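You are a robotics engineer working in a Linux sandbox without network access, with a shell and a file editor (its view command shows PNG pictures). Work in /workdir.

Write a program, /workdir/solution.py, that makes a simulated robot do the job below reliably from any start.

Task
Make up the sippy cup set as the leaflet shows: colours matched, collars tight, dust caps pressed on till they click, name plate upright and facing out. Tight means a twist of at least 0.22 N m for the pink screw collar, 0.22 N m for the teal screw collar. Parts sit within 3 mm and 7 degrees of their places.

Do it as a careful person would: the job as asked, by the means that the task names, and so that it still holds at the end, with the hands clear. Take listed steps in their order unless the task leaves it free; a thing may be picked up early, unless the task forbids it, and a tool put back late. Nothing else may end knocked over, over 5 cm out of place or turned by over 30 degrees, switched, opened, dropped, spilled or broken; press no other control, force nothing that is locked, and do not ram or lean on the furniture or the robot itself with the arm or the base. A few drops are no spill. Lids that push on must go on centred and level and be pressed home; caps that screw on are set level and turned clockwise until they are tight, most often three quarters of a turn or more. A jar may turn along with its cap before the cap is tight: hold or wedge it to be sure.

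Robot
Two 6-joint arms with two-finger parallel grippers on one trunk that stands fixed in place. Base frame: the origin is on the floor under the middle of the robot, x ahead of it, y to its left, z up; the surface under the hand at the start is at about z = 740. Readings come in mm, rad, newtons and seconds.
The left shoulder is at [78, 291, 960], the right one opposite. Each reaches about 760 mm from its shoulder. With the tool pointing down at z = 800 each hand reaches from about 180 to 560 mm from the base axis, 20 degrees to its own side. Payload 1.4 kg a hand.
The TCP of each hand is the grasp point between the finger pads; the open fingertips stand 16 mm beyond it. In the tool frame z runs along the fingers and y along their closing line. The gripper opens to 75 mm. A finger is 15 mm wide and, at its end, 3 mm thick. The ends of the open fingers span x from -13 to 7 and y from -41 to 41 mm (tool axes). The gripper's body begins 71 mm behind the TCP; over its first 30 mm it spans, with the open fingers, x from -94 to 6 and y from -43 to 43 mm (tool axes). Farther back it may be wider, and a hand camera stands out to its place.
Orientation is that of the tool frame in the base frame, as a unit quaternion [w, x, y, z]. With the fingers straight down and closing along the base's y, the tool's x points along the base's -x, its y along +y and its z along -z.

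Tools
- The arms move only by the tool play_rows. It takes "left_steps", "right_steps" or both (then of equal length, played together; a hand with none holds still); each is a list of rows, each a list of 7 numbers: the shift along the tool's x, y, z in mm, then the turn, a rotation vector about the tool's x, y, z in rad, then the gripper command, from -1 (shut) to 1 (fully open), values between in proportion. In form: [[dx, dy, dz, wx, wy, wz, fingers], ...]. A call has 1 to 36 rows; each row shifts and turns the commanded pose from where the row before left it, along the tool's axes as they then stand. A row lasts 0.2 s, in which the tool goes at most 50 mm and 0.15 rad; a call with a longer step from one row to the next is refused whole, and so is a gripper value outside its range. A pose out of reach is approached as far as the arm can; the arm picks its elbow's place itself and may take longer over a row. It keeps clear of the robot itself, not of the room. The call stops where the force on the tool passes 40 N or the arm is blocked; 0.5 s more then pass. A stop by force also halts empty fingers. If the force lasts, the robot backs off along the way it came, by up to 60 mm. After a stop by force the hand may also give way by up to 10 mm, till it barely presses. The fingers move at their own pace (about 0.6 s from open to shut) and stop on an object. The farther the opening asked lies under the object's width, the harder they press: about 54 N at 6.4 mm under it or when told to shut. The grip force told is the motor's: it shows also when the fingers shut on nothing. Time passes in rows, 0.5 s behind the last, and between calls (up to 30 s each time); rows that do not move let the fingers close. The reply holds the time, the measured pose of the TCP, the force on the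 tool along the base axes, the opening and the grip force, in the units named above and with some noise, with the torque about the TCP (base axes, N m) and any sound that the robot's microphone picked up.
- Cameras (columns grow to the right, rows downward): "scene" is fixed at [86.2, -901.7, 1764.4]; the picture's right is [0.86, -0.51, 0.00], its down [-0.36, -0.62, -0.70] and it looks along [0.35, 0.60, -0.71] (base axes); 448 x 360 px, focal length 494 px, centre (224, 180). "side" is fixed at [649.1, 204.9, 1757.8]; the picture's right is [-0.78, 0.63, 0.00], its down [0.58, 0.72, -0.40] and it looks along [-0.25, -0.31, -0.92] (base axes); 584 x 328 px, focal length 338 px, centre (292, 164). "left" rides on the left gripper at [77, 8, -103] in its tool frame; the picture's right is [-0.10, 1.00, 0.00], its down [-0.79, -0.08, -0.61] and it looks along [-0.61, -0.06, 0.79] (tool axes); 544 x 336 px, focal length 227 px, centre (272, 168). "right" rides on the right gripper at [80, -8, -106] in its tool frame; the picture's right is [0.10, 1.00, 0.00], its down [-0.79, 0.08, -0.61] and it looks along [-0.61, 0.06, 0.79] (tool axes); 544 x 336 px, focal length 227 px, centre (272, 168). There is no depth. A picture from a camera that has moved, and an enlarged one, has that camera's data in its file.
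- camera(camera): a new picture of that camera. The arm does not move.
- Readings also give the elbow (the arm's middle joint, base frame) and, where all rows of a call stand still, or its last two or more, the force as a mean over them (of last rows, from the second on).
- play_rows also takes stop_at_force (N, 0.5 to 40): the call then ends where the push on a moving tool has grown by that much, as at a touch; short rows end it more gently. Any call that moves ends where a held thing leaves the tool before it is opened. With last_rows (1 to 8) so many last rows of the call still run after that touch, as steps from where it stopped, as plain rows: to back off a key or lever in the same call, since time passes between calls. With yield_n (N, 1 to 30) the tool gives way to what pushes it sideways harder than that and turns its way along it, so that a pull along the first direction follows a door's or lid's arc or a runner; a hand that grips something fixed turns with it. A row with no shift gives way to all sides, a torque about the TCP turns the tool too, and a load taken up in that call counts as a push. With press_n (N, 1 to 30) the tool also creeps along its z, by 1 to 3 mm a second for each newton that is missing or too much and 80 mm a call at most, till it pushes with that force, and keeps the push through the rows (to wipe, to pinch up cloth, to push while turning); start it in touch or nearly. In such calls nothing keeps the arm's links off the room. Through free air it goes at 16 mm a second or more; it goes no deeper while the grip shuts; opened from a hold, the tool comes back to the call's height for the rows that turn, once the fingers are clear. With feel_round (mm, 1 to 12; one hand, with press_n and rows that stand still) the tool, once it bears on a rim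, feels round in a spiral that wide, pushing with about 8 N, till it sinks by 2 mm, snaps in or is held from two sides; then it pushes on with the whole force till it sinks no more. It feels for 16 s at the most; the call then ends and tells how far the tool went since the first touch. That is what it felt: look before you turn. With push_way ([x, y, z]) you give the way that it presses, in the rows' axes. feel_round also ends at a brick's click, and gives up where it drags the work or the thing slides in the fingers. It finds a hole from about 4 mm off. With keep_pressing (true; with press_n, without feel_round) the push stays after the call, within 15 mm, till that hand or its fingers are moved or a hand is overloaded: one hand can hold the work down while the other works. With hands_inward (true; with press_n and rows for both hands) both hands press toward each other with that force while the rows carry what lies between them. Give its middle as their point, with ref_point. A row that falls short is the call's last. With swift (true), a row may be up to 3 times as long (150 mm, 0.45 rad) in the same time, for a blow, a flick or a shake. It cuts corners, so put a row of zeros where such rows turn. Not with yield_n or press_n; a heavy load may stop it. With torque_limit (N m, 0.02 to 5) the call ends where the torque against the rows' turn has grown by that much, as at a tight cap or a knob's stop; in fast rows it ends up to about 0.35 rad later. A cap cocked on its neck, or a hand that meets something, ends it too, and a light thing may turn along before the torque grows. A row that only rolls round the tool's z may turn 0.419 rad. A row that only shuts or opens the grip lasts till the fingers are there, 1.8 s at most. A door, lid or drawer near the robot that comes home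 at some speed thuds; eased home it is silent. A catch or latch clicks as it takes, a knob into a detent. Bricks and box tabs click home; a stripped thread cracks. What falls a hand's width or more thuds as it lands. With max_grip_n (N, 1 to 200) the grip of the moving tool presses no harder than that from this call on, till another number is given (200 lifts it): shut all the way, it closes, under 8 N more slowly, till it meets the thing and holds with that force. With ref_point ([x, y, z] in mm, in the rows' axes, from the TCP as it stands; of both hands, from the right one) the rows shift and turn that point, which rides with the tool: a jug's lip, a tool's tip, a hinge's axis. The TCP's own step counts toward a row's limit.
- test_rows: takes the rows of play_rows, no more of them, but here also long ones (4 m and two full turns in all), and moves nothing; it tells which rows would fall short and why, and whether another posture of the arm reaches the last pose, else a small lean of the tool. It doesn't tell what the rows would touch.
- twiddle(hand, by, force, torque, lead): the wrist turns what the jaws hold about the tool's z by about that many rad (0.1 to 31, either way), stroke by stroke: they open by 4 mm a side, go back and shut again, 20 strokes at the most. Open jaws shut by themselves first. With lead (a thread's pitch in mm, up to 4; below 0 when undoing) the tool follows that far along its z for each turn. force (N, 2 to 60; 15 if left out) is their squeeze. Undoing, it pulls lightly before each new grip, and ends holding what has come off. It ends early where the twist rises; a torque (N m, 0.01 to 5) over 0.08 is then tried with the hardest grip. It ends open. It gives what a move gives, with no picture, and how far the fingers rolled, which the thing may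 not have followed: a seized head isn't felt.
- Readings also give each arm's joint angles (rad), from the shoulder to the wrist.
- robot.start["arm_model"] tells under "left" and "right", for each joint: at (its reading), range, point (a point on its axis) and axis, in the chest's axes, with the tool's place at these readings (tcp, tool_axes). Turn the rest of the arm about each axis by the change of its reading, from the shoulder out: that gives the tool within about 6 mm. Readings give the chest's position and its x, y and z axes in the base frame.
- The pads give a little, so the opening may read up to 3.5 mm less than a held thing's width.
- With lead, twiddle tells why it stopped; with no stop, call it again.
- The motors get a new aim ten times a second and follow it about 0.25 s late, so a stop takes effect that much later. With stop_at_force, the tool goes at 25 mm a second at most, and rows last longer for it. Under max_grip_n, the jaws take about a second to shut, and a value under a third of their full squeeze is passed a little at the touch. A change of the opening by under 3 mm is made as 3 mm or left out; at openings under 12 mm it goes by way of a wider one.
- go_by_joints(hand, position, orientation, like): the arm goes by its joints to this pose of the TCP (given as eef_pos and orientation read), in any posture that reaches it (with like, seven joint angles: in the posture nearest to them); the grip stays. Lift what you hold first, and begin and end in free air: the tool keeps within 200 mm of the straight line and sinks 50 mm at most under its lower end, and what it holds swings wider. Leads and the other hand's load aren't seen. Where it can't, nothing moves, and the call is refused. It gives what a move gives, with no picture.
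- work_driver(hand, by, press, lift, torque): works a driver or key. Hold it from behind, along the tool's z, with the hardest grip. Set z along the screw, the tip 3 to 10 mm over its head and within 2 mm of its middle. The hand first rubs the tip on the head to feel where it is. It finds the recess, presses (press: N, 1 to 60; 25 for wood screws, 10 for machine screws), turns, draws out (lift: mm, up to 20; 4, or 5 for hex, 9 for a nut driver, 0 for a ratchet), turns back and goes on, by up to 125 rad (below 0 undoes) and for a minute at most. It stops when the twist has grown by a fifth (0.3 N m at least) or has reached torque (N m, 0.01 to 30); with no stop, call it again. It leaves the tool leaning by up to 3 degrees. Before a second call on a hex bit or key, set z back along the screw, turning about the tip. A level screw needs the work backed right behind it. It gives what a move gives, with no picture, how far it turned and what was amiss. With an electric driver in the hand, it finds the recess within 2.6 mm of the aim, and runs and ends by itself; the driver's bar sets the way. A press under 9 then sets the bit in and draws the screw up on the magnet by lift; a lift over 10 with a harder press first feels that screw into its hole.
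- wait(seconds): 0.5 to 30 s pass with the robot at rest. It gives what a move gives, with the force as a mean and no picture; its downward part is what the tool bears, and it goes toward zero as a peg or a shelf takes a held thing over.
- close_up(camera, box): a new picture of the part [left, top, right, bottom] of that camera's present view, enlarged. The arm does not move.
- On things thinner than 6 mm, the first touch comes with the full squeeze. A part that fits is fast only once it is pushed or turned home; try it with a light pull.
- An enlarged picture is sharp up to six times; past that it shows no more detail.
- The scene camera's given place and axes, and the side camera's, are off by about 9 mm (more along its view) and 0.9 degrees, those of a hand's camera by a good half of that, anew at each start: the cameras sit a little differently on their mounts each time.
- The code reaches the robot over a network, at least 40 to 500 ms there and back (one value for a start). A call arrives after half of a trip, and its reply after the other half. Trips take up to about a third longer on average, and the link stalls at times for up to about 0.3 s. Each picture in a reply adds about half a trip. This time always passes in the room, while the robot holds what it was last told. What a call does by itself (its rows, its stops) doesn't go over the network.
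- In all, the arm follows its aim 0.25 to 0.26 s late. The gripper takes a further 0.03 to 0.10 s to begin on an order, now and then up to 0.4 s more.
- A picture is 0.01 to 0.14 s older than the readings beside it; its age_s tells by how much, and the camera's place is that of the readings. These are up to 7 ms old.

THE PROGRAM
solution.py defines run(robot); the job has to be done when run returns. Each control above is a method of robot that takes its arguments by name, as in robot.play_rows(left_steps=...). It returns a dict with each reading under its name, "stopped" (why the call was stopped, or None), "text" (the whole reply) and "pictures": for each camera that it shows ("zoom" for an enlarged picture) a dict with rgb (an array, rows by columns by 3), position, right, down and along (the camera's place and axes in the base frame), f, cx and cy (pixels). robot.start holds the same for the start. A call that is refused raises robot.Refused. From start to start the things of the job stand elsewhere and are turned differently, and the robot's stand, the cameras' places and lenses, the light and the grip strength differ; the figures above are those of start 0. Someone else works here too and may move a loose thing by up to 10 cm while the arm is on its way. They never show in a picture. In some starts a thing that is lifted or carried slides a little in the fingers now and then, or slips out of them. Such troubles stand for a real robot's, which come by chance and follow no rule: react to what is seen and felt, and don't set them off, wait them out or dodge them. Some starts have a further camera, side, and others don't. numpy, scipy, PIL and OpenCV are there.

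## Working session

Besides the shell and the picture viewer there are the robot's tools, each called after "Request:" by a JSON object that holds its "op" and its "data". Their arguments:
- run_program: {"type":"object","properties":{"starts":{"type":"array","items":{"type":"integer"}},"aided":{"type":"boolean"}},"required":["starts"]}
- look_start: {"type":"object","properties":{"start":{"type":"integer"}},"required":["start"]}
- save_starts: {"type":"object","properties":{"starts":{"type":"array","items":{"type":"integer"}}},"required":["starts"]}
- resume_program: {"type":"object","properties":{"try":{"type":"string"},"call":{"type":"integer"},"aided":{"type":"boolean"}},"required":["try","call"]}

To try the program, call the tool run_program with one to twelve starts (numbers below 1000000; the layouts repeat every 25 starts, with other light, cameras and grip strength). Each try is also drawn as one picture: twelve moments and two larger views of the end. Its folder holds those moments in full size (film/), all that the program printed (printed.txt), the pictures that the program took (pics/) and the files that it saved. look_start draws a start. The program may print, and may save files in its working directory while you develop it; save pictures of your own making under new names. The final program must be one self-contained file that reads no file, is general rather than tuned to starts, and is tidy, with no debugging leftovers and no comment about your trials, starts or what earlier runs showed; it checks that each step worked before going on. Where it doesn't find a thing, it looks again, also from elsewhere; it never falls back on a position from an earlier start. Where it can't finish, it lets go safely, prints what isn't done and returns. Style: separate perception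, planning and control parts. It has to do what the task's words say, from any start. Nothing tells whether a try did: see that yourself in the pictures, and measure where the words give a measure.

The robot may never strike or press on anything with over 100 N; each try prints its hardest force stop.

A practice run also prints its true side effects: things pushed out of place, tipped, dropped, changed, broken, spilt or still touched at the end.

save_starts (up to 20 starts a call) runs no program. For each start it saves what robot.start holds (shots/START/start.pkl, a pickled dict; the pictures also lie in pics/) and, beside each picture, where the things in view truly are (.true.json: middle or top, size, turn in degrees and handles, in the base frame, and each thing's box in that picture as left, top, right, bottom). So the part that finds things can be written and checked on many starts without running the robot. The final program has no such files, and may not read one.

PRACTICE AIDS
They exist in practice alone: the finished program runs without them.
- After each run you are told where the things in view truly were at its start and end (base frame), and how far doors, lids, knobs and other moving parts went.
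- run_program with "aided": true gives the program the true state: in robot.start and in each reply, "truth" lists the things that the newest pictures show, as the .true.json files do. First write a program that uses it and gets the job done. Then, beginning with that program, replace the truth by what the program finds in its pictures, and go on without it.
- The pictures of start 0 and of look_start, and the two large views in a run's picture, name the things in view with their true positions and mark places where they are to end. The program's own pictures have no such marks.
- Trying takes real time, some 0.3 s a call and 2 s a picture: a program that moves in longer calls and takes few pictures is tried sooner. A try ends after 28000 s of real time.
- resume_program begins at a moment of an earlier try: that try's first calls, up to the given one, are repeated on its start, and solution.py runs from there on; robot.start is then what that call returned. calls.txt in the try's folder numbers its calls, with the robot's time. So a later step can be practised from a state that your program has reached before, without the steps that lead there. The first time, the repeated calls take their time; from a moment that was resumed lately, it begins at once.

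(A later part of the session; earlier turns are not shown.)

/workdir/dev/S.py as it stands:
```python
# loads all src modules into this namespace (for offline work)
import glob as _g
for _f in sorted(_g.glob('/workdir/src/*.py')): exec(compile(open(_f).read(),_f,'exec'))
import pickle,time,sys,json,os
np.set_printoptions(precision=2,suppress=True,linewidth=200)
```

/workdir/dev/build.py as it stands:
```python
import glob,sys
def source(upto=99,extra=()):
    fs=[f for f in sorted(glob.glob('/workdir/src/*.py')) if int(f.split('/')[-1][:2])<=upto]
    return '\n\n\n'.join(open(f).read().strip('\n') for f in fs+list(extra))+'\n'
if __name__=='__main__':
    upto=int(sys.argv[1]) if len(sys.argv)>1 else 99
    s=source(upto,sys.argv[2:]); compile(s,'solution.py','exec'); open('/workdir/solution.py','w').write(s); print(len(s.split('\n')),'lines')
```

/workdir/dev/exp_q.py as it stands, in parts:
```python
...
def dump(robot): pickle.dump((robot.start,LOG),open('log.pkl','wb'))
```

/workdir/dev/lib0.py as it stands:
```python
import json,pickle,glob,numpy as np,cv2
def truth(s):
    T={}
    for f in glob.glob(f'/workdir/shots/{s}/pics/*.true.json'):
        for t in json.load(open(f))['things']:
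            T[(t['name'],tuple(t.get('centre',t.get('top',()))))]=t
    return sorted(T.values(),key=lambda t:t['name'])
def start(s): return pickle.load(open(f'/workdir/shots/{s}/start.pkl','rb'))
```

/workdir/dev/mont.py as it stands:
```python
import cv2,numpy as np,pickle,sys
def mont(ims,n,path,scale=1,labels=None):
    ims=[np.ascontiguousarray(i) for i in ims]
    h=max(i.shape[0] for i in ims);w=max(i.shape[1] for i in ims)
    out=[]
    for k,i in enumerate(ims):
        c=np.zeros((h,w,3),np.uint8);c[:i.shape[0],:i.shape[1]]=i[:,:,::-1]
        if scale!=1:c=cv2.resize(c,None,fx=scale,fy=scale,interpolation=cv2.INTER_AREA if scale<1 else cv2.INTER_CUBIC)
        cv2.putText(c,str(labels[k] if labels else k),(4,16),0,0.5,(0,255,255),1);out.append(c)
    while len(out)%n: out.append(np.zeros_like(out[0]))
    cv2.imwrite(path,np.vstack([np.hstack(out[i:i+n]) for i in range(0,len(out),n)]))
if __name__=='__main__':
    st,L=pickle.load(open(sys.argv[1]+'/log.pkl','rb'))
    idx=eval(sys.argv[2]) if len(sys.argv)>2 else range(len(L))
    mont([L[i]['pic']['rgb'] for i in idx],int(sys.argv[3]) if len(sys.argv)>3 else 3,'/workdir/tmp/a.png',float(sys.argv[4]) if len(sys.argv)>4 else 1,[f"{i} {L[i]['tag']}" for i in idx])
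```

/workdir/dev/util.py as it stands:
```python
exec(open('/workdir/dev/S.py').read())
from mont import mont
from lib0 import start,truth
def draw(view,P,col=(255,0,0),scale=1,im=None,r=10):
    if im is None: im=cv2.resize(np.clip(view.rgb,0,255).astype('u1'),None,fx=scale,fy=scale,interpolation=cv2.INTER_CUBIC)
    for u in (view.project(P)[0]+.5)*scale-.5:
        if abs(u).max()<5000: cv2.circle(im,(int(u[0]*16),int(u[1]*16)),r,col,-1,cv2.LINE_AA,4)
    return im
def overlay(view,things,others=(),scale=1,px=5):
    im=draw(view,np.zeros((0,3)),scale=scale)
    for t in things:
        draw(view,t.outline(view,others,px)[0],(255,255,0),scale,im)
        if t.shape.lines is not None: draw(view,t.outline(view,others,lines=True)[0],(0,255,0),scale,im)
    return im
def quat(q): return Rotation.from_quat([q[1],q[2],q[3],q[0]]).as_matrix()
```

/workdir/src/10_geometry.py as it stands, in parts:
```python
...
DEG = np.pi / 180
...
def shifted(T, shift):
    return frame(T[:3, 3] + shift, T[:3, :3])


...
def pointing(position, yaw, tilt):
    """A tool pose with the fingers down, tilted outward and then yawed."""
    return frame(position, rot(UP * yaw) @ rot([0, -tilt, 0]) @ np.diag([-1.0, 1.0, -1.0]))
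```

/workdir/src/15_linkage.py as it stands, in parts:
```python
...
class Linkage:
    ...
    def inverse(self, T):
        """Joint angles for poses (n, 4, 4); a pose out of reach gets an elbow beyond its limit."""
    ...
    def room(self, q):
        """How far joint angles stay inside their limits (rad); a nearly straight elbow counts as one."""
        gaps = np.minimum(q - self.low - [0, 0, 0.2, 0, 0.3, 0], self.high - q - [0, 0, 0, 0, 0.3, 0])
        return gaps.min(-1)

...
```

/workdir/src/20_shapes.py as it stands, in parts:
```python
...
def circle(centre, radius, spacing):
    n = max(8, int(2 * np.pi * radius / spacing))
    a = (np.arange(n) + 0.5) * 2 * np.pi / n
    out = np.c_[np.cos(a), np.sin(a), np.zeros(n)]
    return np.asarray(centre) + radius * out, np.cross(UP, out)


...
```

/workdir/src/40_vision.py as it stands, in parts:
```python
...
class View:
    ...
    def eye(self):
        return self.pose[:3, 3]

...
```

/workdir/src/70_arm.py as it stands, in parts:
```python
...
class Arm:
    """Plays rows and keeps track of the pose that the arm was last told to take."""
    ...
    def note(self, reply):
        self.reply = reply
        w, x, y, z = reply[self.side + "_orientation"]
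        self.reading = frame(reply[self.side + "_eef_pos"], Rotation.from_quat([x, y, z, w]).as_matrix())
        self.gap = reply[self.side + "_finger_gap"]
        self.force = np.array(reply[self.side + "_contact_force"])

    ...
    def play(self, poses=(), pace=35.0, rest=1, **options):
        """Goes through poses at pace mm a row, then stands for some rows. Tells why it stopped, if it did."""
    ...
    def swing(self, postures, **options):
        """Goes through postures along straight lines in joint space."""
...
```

```bash
cd /workdir && python3 - <<'EOF'
import sys; sys.path.insert(0,'/workdir/dev')
from util import *
for s in (1,9):
    F=np.array(pickle.load(open(f'runs/011_start{s}/fine.pkl','rb')))
    print(np.c_[np.linalg.norm(F[...,:3],axis=-1),np.linalg.norm(F[...,3:],axis=-1)/DEG]); print(F[:,-1,:3].T)
print(F[0]*[1,1,1,57,57,57]);print(F[1]*[1,1,1,57,57,57])
st,L=pickle.load(open('runs/011_start9/log.pkl','rb'))
ims=[l['pic']['rgb'] for l in L if l['tag']=='s']+[[l['pic']['rgb'][::-1,::-1] for l in pickle.load(open(f'runs/011_start{s}/log.pkl','rb'))[1] if l['tag']=='leaf'][0] for s in (1,8,15)]
mont(ims,3,'tmp/a.png')
EOF
grep -m3 -n "play_rows" runs/011_start9/calls.txt | cut -c1-300
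```

```text
[[1.28 1.35 0.85 1.53 1.14 0.78 2.45 0.56 0.29 0.21 0.29 0.17 0.05 0.12]
 [3.09 0.71 0.74 2.18 1.9  0.71 2.22 0.48 0.28 0.28 0.25 0.58 0.19 0.31]
 [2.18 0.93 0.46 0.52 0.74 1.63 2.37 0.15 0.12 0.14 0.14 0.19 0.24 0.49]
 [1.91 0.79 1.06 0.96 0.61 1.68 2.75 0.37 0.26 0.13 0.33 0.33 0.19 0.27]
 [2.82 0.79 0.69 2.   1.15 1.22 1.19 0.22 0.17 0.16 0.4  0.21 0.13 0.18]
 [1.26 0.44 0.5  2.21 0.74 0.25 2.92 0.57 0.23 0.28 0.42 0.2  0.14 0.16]]
[[-1.54  0.11 -0.59 -1.55 -0.07  0.65]
 [-0.06  0.26  1.49 -1.73  1.17 -0.26]
 [ 1.91  2.21  1.75  1.48  0.22  2.83]]
[[0.64 0.92 0.53 2.97 0.87 0.76 2.05 0.39 0.23 0.21 0.38 0.23 0.24 0.21]
 [2.61 0.84 1.2  0.84 0.86 1.28 1.45 0.28 0.28 0.25 0.25 0.14 0.12 0.15]
 [3.38 1.16 0.72 0.65 2.21 2.13 2.68 0.51 0.19 0.05 0.05 0.2  0.34 0.15]
 [2.01 1.39 2.38 1.14 0.62 0.92 1.94 0.76 0.4  0.48 0.17 0.17 0.22 0.25]
 [2.62 2.02 1.87 1.02 1.04 0.95 0.86 0.14 0.34 0.33 0.08 0.18 0.23 0.23]
 [1.69 0.45 1.14 1.42 0.81 1.7  2.92 0.56 0.19 0.42 0.34 0.15 0.38 0.38]]
[[ 0.16 -0.49  0.41 -0.05 -0.17  0.95]
 [-0.36 -0.64  0.09  0.77 -0.43  0.44]
 [ 2.01  1.21  2.65  1.78  0.72  2.73]]
[[ 0.06  0.24 -0.59  0.36 -0.12 -0.11]
 [-0.34  0.84  0.21  0.06  0.13  0.18]
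 [ 0.46  0.14  0.21 -0.05  0.13  0.15]
 [-2.14 -0.56 -1.99 -0.14  0.35  0.02]
 [-0.04 -0.36 -0.79 -0.16  0.11  0.13]
 [ 0.56 -0.46  0.21 -0.16 -0.12  0.13]
 [ 0.16 -0.36  2.01 -0.16 -0.    0.13]]
[[ 1.41  0.06 -2.19  0.14 -0.2  -0.13]
 [ 0.21  0.16 -0.79  0.14 -0.2  -0.13]
 [-0.29  0.36  1.11 -0.08  0.16 -0.18]
 [-0.19  0.16  0.81 -0.08  0.16 -0.18]
 [-0.29 -0.54  0.61 -0.13  0.03  0.05]
 [-0.59 -0.54 -0.99  0.12  0.03 -0.01]
 [-0.49 -0.64  1.21  0.12 -0.09 -0.02]]
1:1 2.0 s play_rows
2:2 5.3 s play_rows
3:3 7.0 s play_rows
```

View /workdir/tmp/a.png

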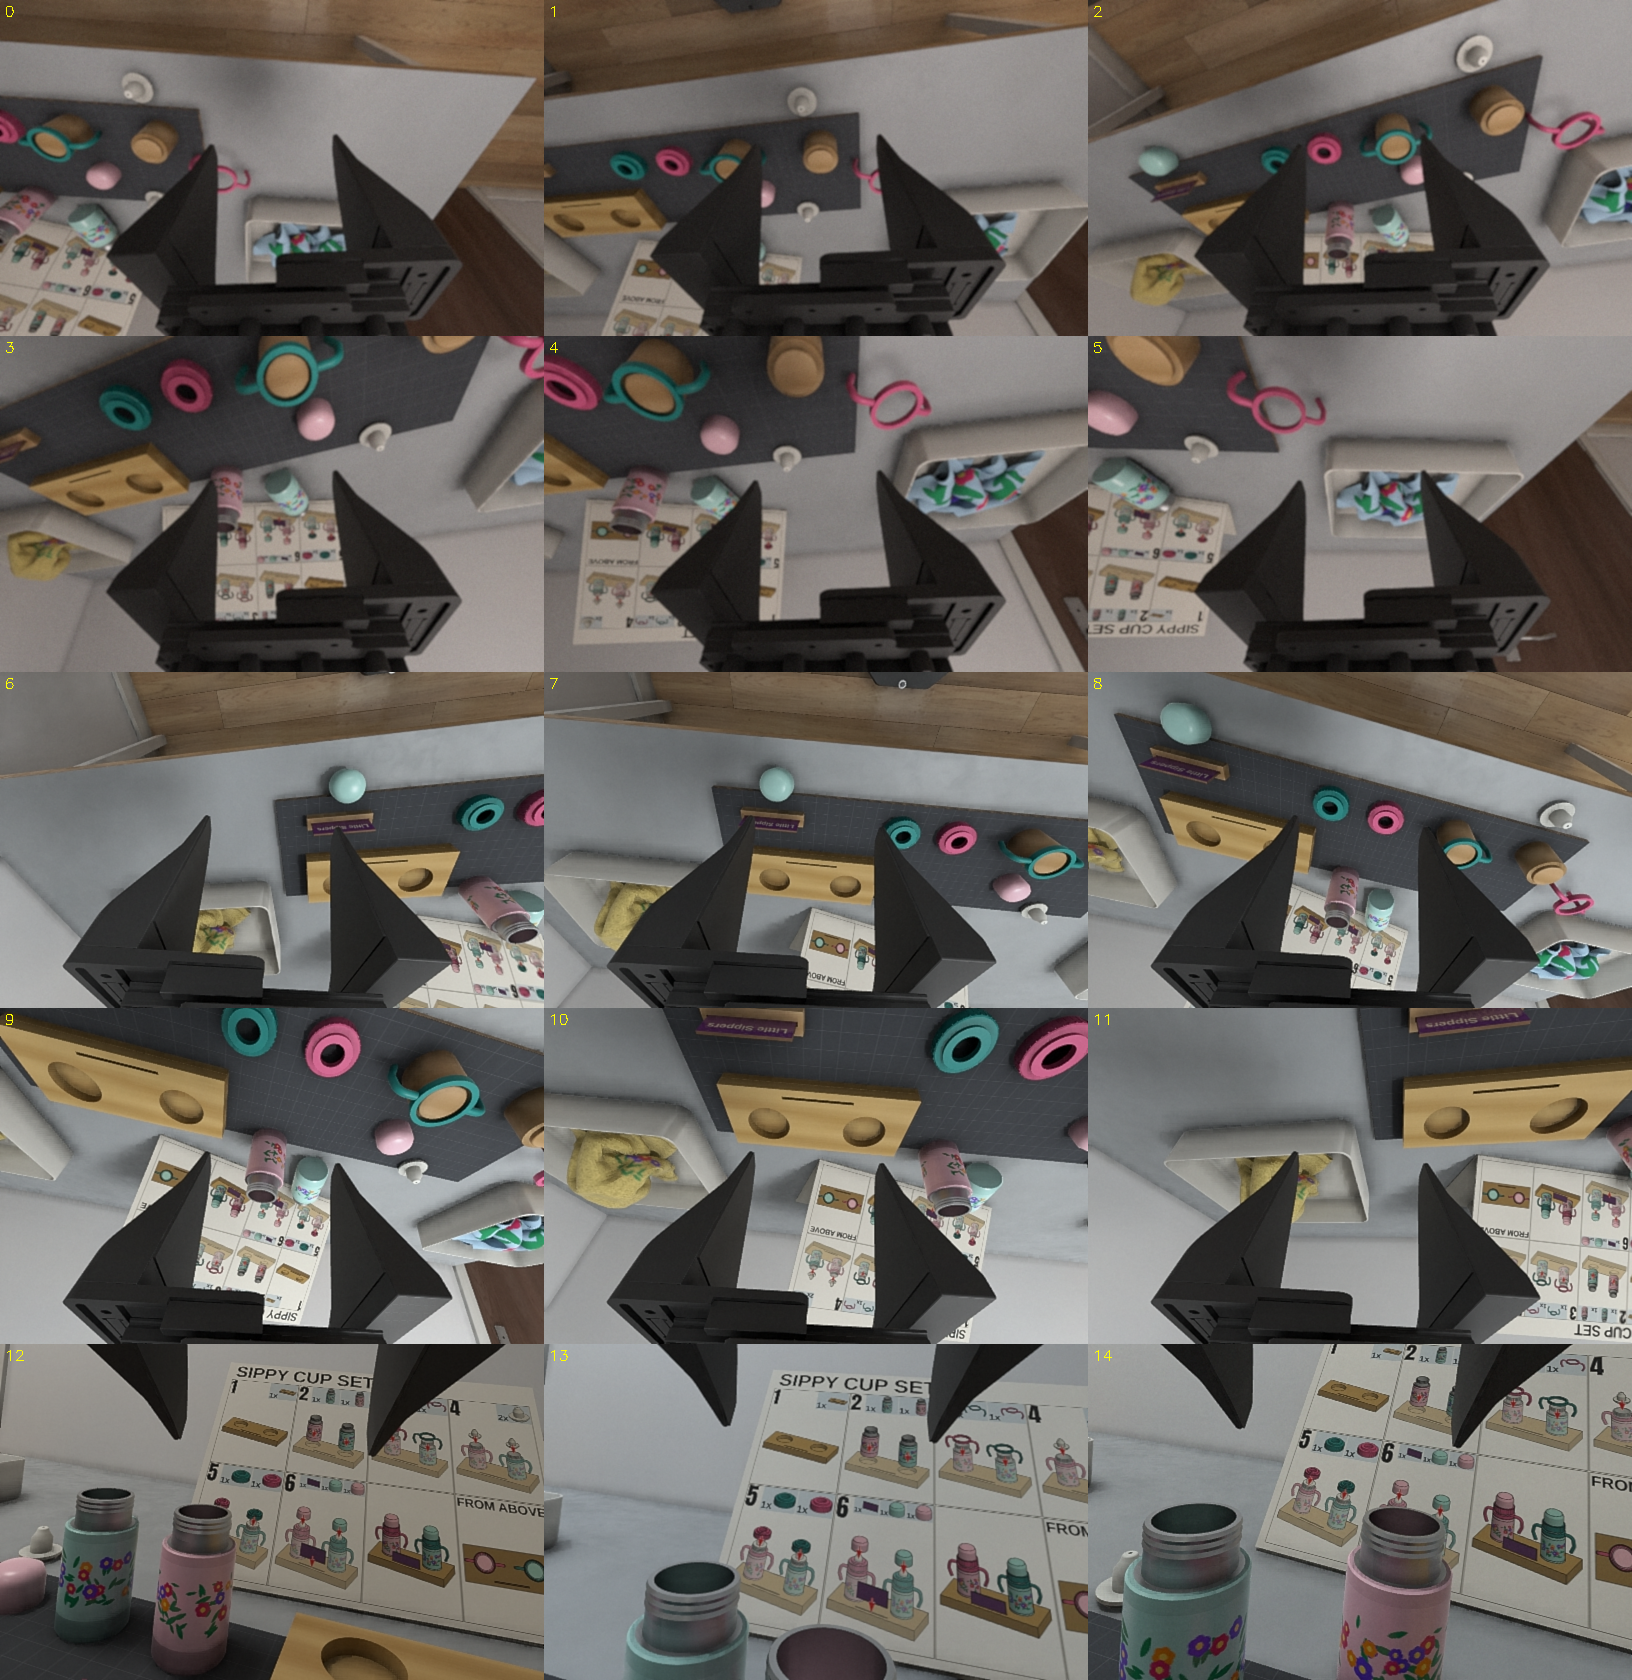

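```bash
cd /workdir && cat > dev/x_survey.py <<'EOF'
import pickle
def run(robot):
    arms={s:Arm(robot,s) for s in ('left','right')};LOG=[]
    def go(a,T): 
        q=a.linkage.inverse(T[None]); r=a.swing(q)
        if r or a.linkage.room(q)[0]<0: print(a.side,T[:3,3],r,a.linkage.room(q))
    park={s:pointing((230,k*430,1000),k*0.5,0) for s,k in (('left',1),('right',-1))}
    for s,a in arms.items(): go(a,park[s])
    for s,k in (('left',1),('right',-1)):
        a=arms[s]
        for x,y,z,yaw,tilt in ((305,430,980,10,0),(305,250,980,0,0),(305,70,970,-10,3),(430,70,955,-10,25),(440,250,955,0,25),(440,420,955,5,25)):
            go(a,pointing((x,k*y,z),k*yaw*DEG,tilt*DEG))
            LOG.append(dict(tag='s',side=s,pic=robot.camera(camera=s)['pictures'][s],state={k:v for k,v in a.reply.items() if k not in('text','pictures')}))
        if s=='right' and robot.start['right_eef_pos'][1]<-400:
            base=pointing((480,-300,930),0,25*DEG);go(a,base);F={}
            rec=lambda k:F.setdefault(k,[]).append((a.aim,a.reading,a.reply['clock'],a.force))
            for i in range(8): a.note(robot.wait(seconds=0.5));rec('wait')
            for ax in range(3):
                for sg in [1]*10+[-1]*14:
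                    a.play([shifted(a.aim,np.eye(3)[ax]*0.5*sg)]);rec('ramp%d'%ax)
            for i in range(6): a.play([],rest=2);rec('zero')
            for i in range(14): a.play([shifted(a.aim,[0,0,-2])]);rec('down')
            pickle.dump(F,open('fine.pkl','wb'))
        go(a,park[s])
    pickle.dump((robot.start,LOG),open('log.pkl','wb'))
EOF
python3 dev/build.py 99 dev/x_survey.py
```

```text
722 lines
```

Request:
{"op": "run_program", "data": {"starts": [103,104,105,107,114,118,122]}}

```text
start 103: the program ran to its end; ended at 154 s after 129 calls; force stops 0; side effects: none; picture: runs/012_start103/film.png
truly, at the start (base frame, mm): bamboo gift stand middle [536.0, -165.0, 762.0], turned -90.0 degrees; pink sippy cup middle [589.0, 43.0, 804.0], turned -112.0 degrees; pink handle ring middle [569.0, 439.0, 766.0], turned 179.0 degrees; drinking spout middle [608.0, 262.0, 763.0], turned -92.0 degrees; teal sippy cup middle [543.0, 125.0, 804.0], turned -90.0 degrees; teal handle ring middle [423.0, 189.0, 779.0], turned -90.0 degrees; drinking spout middle [508.0, 336.0, 767.0], turned 53.0 degrees; name plate middle [415.0, -235.0, 772.0], turned -90.0 degrees; pink screw collar middle [448.0, 68.0, 759.0], turned 60.0 degrees; pink dust cap middle [501.0, 211.0, 766.0], turned 44.0 degrees; teal screw collar middle [423.0, -20.0, 759.0], turned 90.0 degrees; teal dust cap middle [389.0, -117.0, 766.0], turned -149.0 degrees; wooden block middle [423.0, 189.0, 776.0], turned -90.0 degrees; wooden block middle [423.0, 337.0, 776.0], turned -90.0 degrees; black kit board middle [485.0, 35.0, 751.0], turned -90.0 degrees
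truly, at the end (base frame, mm): bamboo gift stand middle [536.0, -165.0, 762.0], turned -90.0 degrees; pink sippy cup middle [589.0, 43.0, 804.0], turned -112.0 degrees; pink handle ring middle [569.0, 439.0, 766.0], turned 179.0 degrees; drinking spout middle [608.0, 262.0, 763.0], turned -92.0 degrees; teal sippy cup middle [543.0, 125.0, 804.0], turned -90.0 degrees; teal handle ring middle [423.0, 189.0, 779.0], turned -90.0 degrees; drinking spout middle [508.0, 336.0, 767.0], turned 53.0 degrees; name plate middle [415.0, -235.0, 772.0], turned -90.0 degrees; pink screw collar middle [448.0, 68.0, 759.0], turned 60.0 degrees; pink dust cap middle [501.0, 211.0, 766.0], turned 44.0 degrees; teal screw collar middle [423.0, -20.0, 759.0], turned 90.0 degrees; teal dust cap middle [389.0, -117.0, 766.0], turned -149.0 degrees; wooden block middle [423.0, 337.0, 776.0], turned -90.0 degrees; wooden block middle [423.0, 189.0, 776.0], turned -90.0 degrees

start 104: the program ran to its end; ended at 35 s after 28 calls; force stops 0; side effects: none; picture: runs/012_start104/film.png
truly, at the start (base frame, mm): bamboo gift stand middle [542.0, -325.0, 762.0], turned -90.0 degrees; pink sippy cup middle [551.0, -125.0, 804.0], turned -90.0 degrees; pink handle ring middle [589.0, 188.0, 770.0], turned 162.0 degrees; drinking spout middle [405.0, 292.0, 758.0], turned 152.0 degrees; teal sippy cup middle [551.0, -35.0, 804.0], turned -90.0 degrees; teal handle ring middle [432.0, 30.0, 779.0], turned -90.0 degrees; drinking spout middle [594.0, 286.0, 758.0], turned -84.0 degrees; name plate middle [421.0, -394.0, 772.0], turned -90.0 degrees; pink screw collar middle [411.0, -98.0, 759.0], turned -161.0 degrees; pink dust cap middle [505.0, 64.0,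 766.0], turned -180.0 degrees; teal screw collar middle [395.0, -199.0, 759.0], turned 90.0 degrees; teal dust cap middle [349.0, -413.0, 757.0], turned 39.0 degrees; wooden block middle [433.0, 178.0, 776.0], turned -90.0 degrees; wooden block middle [432.0, 30.0, 776.0], turned -90.0 degrees; black kit board middle [493.0, -125.0, 751.0], turned -90.0 degrees
truly, at the end (base frame, mm): bamboo gift stand middle [542.0, -325.0, 762.0], turned -90.0 degrees; pink sippy cup middle [551.0, -125.0, 804.0], turned -90.0 degrees; pink handle ring middle [589.0, 188.0, 770.0], turned 162.0 degrees; drinking spout middle [405.0, 292.0, 758.0], turned 152.0 degrees; teal sippy cup middle [551.0, -35.0, 804.0], turned -90.0 degrees; teal handle ring middle [432.0, 30.0, 779.0], turned -90.0 degrees; drinking spout middle [594.0, 286.0, 758.0], turned -84.0 degrees; name plate middle [421.0, -394.0, 772.0], turned -90.0 degrees; pink screw collar middle [411.0, -98.0, 759.0], turned -161.0 degrees; pink dust cap middle [505.0, 64.0, 766.0], turned -180.0 degrees; teal screw collar middle [395.0, -199.0, 759.0], turned 90.0 degrees; teal dust cap middle [349.0, -413.0, 757.0], turned 39.0 degrees; wooden block middle [433.0, 178.0, 776.0], turned -90.0 degrees

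start 105: the program ran to its end; ended at 34 s after 28 calls; force stops 0; side effects: none; picture: runs/012_start105/film.png
truly, at the start (base frame, mm): bamboo gift stand middle [536.0, -165.0, 762.0], turned -90.0 degrees; pink sippy cup middle [560.0, 19.0, 804.0], turned 5.0 degrees; pink handle ring middle [472.0, 458.0, 755.0], turned -61.0 degrees; drinking spout middle [636.0, 287.0, 758.0], turned -160.0 degrees; teal sippy cup middle [513.0, 92.0, 804.0], turned -89.0 degrees; teal handle ring middle [423.0, 189.0, 779.0], turned -90.0 degrees; drinking spout middle [552.0, 277.0, 767.0], turned -112.0 degrees; name plate middle [415.0, -235.0, 772.0], turned -90.0 degrees; pink screw collar middle [387.0, 70.0, 759.0], turned 167.0 degrees; pink dust cap middle [543.0, 210.0, 766.0], turned 90.0 degrees; teal screw collar middle [406.0, -40.0, 759.0], turned -179.0 degrees; teal dust cap middle [387.0, -129.0, 766.0], turned 49.0 degrees; black kit board middle [485.0, 35.0, 751.0], turned -90.0 degrees; wooden block middle [423.0, 337.0, 776.0], turned -90.0 degrees; wooden block middle [423.0, 189.0, 776.0], turned -90.0 degrees
truly, at the end (base frame, mm): bamboo gift stand middle [536.0, -165.0, 762.0], turned -90.0 degrees; pink sippy cup middle [560.0, 19.0, 804.0], turned 5.0 degrees; pink handle ring middle [472.0, 458.0, 755.0], turned -61.0 degrees; drinking spout middle [636.0, 287.0, 758.0], turned -160.0 degrees; teal sippy cup middle [513.0, 92.0, 804.0], turned -89.0 degrees; teal handle ring middle [423.0, 189.0, 779.0], turned -90.0 degrees; drinking spout middle [552.0, 277.0, 767.0], turned -112.0 degrees; name plate middle [415.0, -235.0, 772.0], turned -90.0 degrees; pink screw collar middle [387.0, 70.0, 759.0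], turned 167.0 degrees; pink dust cap middle [543.0, 210.0, 766.0], turned 90.0 degrees; teal screw collar middle [406.0, -40.0, 759.0], turned -179.0 degrees; teal dust cap middle [387.0, -129.0, 766.0], turned 49.0 degrees; wooden block middle [423.0, 337.0, 776.0], turned -90.0 degrees; wooden block middle [423.0, 189.0, 776.0], turned -90.0 degrees

start 107: the program ran to its end; ended at 43 s after 28 calls; force stops 0; side effects: none; picture: runs/012_start107/film.png
truly, at the start (base frame, mm): bamboo gift stand middle [486.0, -315.0, 762.0], turned -90.0 degrees; pink sippy cup middle [464.0, -109.0, 804.0], turned 42.0 degrees; pink handle ring middle [405.0, 290.0, 766.0], turned 174.0 degrees; drinking spout middle [565.0, 206.0, 759.0], turned -2.0 degrees; teal sippy cup middle [493.0, -25.0, 804.0], turned -90.0 degrees; teal handle ring middle [373.0, 39.0, 779.0], turned -90.0 degrees; drinking spout middle [569.0, 270.0, 758.0], turned -86.0 degrees; name plate middle [365.0, -385.0, 772.0], turned -90.0 degrees; pink screw collar middle [373.0, -80.0, 759.0], turned 90.0 degrees; pink dust cap middle [451.0, 87.0, 766.0], turned -163.0 degrees; teal screw collar middle [373.0, -170.0, 759.0], turned 90.0 degrees; teal dust cap middle [303.0, -352.0, 762.0], turned -31.0 degrees; wooden block middle [373.0, 39.0, 776.0], turned -90.0 degrees; wooden block middle [373.0, 187.0, 776.0], turned -90.0 degrees; black kit board middle [435.0, -115.0, 751.0], turned -90.0 degrees; sippy cup leaflet middle [721.0, -82.0, 873.0], turned -84.0 degrees
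truly, at the end (base frame, mm): bamboo gift stand middle [486.0, -315.0, 762.0], turned -90.0 degrees; pink sippy cup middle [464.0, -109.0, 804.0], turned 42.0 degrees; pink handle ring middle [405.0, 290.0, 766.0], turned 174.0 degrees; drinking spout middle [565.0, 206.0, 759.0], turned -2.0 degrees; teal sippy cup middle [493.0, -25.0, 804.0], turned -90.0 degrees; teal handle ring middle [373.0, 39.0, 779.0], turned -90.0 degrees; drinking spout middle [569.0, 270.0, 758.0], turned -86.0 degrees; name plate middle [365.0, -385.0, 772.0], turned -90.0 degrees; pink screw collar middle [373.0, -80.0, 759.0], turned 90.0 degrees; pink dust cap middle [451.0, 87.0, 766.0], turned -163.0 degrees; teal screw collar middle [373.0, -170.0, 759.0], turned 90.0 degrees; teal dust cap middle [303.0, -352.0, 762.0], turned -31.0 degrees; wooden block middle [373.0, 187.0, 776.0], turned -90.0 degrees; black kit board middle [435.0, -115.0, 751.0], turned -90.0 degrees

start 114: the program ran to its end; ended at 148 s after 129 calls; force stops 0; side effects: none; picture: runs/012_start114/film.png
truly, at the start (base frame, mm): bamboo gift stand middle [536.0, -265.0, 762.0], turned -90.0 degrees; pink sippy cup middle [520.0, -67.0, 804.0], turned -78.0 degrees; pink handle ring middle [494.0, 308.0, 770.0], turned -56.0 degrees; drinking spout middle [623.0, 293.0, 758.0], turned -120.0 degrees; teal sippy cup middle [661.0, 21.0, 785.0], turned -94.0 degrees; teal handle ring middle [423.0, 89.0, 779.0], turned -90.0 degrees; drinking spout middle [350.0, 200.0, 758.0], turned -174.0 degrees; name plate middle [415.0, -335.0, 772.0], turned -90.0 degrees; pink screw collar middle [423.0, -30.0, 759.0], turned 90.0 degrees; pink dust cap middle [587.0, 112.0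, 766.0], turned -159.0 degrees; teal screw collar middle [423.0, -120.0, 759.0], turned 90.0 degrees; teal dust cap middle [391.0, -251.0, 766.0], turned 1.0 degrees; wooden block middle [423.0, 89.0, 776.0], turned -90.0 degrees; wooden block middle [423.0, 237.0, 776.0], turned -90.0 degrees; black kit board middle [485.0, -65.0, 751.0], turned -90.0 degrees
truly, at the end (base frame, mm): bamboo gift stand middle [536.0, -265.0, 762.0], turned -90.0 degrees; pink sippy cup middle [520.0, -67.0, 804.0], turned -78.0 degrees; pink handle ring middle [494.0, 308.0, 770.0], turned -56.0 degrees; drinking spout middle [623.0, 293.0, 758.0], turned -120.0 degrees; teal sippy cup middle [661.0, 21.0, 785.0], turned -94.0 degrees; teal handle ring middle [423.0, 89.0, 779.0], turned -90.0 degrees; drinking spout middle [350.0, 200.0, 758.0], turned -174.0 degrees; name plate middle [415.0, -335.0, 772.0], turned -90.0 degrees; pink screw collar middle [423.0, -30.0, 759.0], turned 90.0 degrees; pink dust cap middle [587.0, 112.0, 766.0], turned -159.0 degrees; teal screw collar middle [423.0, -120.0, 759.0], turned 90.0 degrees; teal dust cap middle [391.0, -251.0, 766.0], turned 1.0 degrees; wooden block middle [423.0, 237.0, 776.0], turned -90.0 degrees; wooden block middle [423.0, 89.0, 776.0], turned -90.0 degrees

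start 118: the program ran to its end; ended at 34 s after 28 calls; force stops 0; side effects: none; picture: runs/012_start118/film.png
truly, at the start (base frame, mm): bamboo gift stand middle [486.0, -415.0, 762.0], turned -90.0 degrees; pink sippy cup middle [493.0, -215.0, 804.0], turned -90.0 degrees; pink handle ring middle [325.0, 159.0, 766.0], turned -123.0 degrees; drinking spout middle [441.0, 168.0, 763.0], turned -76.0 degrees; teal sippy cup middle [493.0, -125.0, 804.0], turned -90.0 degrees; teal handle ring middle [373.0, -61.0, 779.0], turned -90.0 degrees; drinking spout middle [562.0, 160.0, 762.0], turned -48.0 degrees; name plate middle [365.0, -485.0, 772.0], turned -90.0 degrees; pink screw collar middle [373.0, -180.0, 759.0], turned 90.0 degrees; pink dust cap middle [487.0, -22.0, 766.0], turned -133.0 degrees; teal screw collar middle [373.0, -270.0, 759.0], turned 90.0 degrees; teal dust cap middle [333.0, -373.0, 766.0], turned 139.0 degrees; wooden block middle [373.0, 87.0, 776.0], turned -90.0 degrees; wooden block middle [373.0, -61.0, 776.0], turned -90.0 degrees; black kit board middle [435.0, -215.0, 751.0], turned -90.0 degrees
truly, at the end (base frame, mm): bamboo gift stand middle [486.0, -415.0, 762.0], turned -90.0 degrees; pink sippy cup middle [493.0, -215.0, 804.0], turned -90.0 degrees; pink handle ring middle [325.0, 159.0, 766.0], turned -123.0 degrees; drinking spout middle [441.0, 168.0, 763.0], turned -76.0 degrees; teal sippy cup middle [493.0, -125.0, 804.0], turned -90.0 degrees; teal handle ring middle [373.0, -61.0, 779.0], turned -90.0 degrees; drinking spout middle [562.0, 160.0, 762.0], turned -48.0 degrees; name plate middle [365.0, -485.0, 772.0], turned -90.0 degrees; pink screw collar middle [373.0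, -180.0, 759.0], turned 90.0 degrees; pink dust cap middle [487.0, -22.0, 766.0], turned -133.0 degrees; teal screw collar middle [373.0, -270.0, 759.0], turned 90.0 degrees; teal dust cap middle [333.0, -373.0, 766.0], turned 139.0 degrees; black kit board middle [435.0, -215.0, 751.0], turned -90.0 degrees; wooden block middle [373.0, 87.0, 776.0], turned -90.0 degrees; wooden block middle [373.0, -61.0, 776.0], turned -90.0 degrees

start 122: the program ran to its end; ended at 43 s after 28 calls; force stops 0; side effects: none; picture: runs/012_start122/film.png
truly, at the start (base frame, mm): bamboo gift stand middle [486.0, -365.0, 762.0], turned -90.0 degrees; pink sippy cup middle [470.0, -171.0, 804.0], turned 111.0 degrees; pink handle ring middle [488.0, 197.0, 770.0], turned -29.0 degrees; drinking spout middle [585.0, 67.0, 758.0], turned 140.0 degrees; teal sippy cup middle [532.0, -82.0, 804.0], turned 161.0 degrees; teal handle ring middle [373.0, -11.0, 779.0], turned -90.0 degrees; drinking spout middle [493.0, 89.0, 767.0], turned -90.0 degrees; name plate middle [365.0, -435.0, 772.0], turned -90.0 degrees; pink screw collar middle [369.0, -140.0, 759.0], turned 74.0 degrees; pink dust cap middle [490.0, 26.0, 766.0], turned -169.0 degrees; teal screw collar middle [373.0, -220.0, 759.0], turned 90.0 degrees; teal dust cap middle [373.0, -305.0, 766.0], turned 90.0 degrees; black kit board middle [435.0, -165.0, 751.0], turned -90.0 degrees; wooden block middle [373.0, -11.0, 776.0], turned -90.0 degrees; wooden block middle [373.0, 137.0, 776.0], turned -90.0 degrees; towel basket middle [635.0, 440.0, 775.0], turned -90.0 degrees
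truly, at the end (base frame, mm): bamboo gift stand middle [486.0, -365.0, 762.0], turned -90.0 degrees; pink sippy cup middle [470.0, -171.0, 804.0], turned 111.0 degrees; pink handle ring middle [488.0, 197.0, 770.0], turned -29.0 degrees; drinking spout middle [585.0, 67.0, 758.0], turned 140.0 degrees; teal sippy cup middle [532.0, -82.0, 804.0], turned 161.0 degrees; teal handle ring middle [373.0, -11.0, 779.0], turned -90.0 degrees; drinking spout middle [493.0, 89.0, 767.0], turned -90.0 degrees; name plate middle [365.0, -435.0, 772.0], turned -90.0 degrees; pink screw collar middle [369.0, -140.0, 759.0], turned 74.0 degrees; pink dust cap middle [490.0, 26.0, 766.0], turned -169.0 degrees; teal screw collar middle [373.0, -220.0, 759.0], turned 90.0 degrees; teal dust cap middle [373.0, -305.0, 766.0], turned 90.0 degrees; wooden block middle [373.0, 137.0, 776.0], turned -90.0 degrees; black kit board middle [435.0, -165.0, 751.0], turned -90.0 degrees
```

```bash
cd /workdir && cat > dev/plot.py <<'EOF'
import numpy as np,cv2
def plot(series,title='',w=520,h=260,x=None):
    im=np.full((h,w,3),255,'u1');S=[np.asarray(s,float) for s in series];lo=min(s.min() for s in S);hi=max(s.max() for s in S)+1e-9
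    for v in np.linspace(lo,hi,5):
        y=int(h-15-(v-lo)/(hi-lo)*(h-40));cv2.line(im,(40,y),(w,y),(220,220,220));cv2.putText(im,'%.2f'%v,(0,y+4),0,.4,(0,0,0))
    for s,c in zip(S,[(255,0,0),(0,160,0),(0,0,255),(200,120,0),(160,0,160),(0,0,0),(0,170,170)]):
        X=np.linspace(45,w-5,len(s));p=np.c_[X,h-15-(s-lo)/(hi-lo)*(h-40)].astype(np.int32);cv2.polylines(im,[p],False,c,1,cv2.LINE_AA)
        for q in p: cv2.circle(im,tuple(int(v) for v in q),2,c,-1)
    cv2.putText(im,title,(60,14),0,.5,(0,0,0));return im
EOF
python3 - <<'EOF'
import sys; sys.path.insert(0,'/workdir/dev')
from util import *
from plot import plot
ims=[]
for s in (103,114):
    F=pickle.load(open(f'runs/012_start{s}/fine.pkl','rb'))
    for k,v in F.items():
        A=np.array([r[0][:3,3] for r in v]);R=np.array([r[1][:3,3] for r in v]);o=A[0] if k!='down' else A
        ax=int(k[-1]) if 'ramp' in k else 0
        ims.append(plot(list((R-o).T)+[(A-o)[:,ax]],f'{s} {k}'))
mont(ims,3,'tmp/a.png')
EOF
```

```text
(no output)
```

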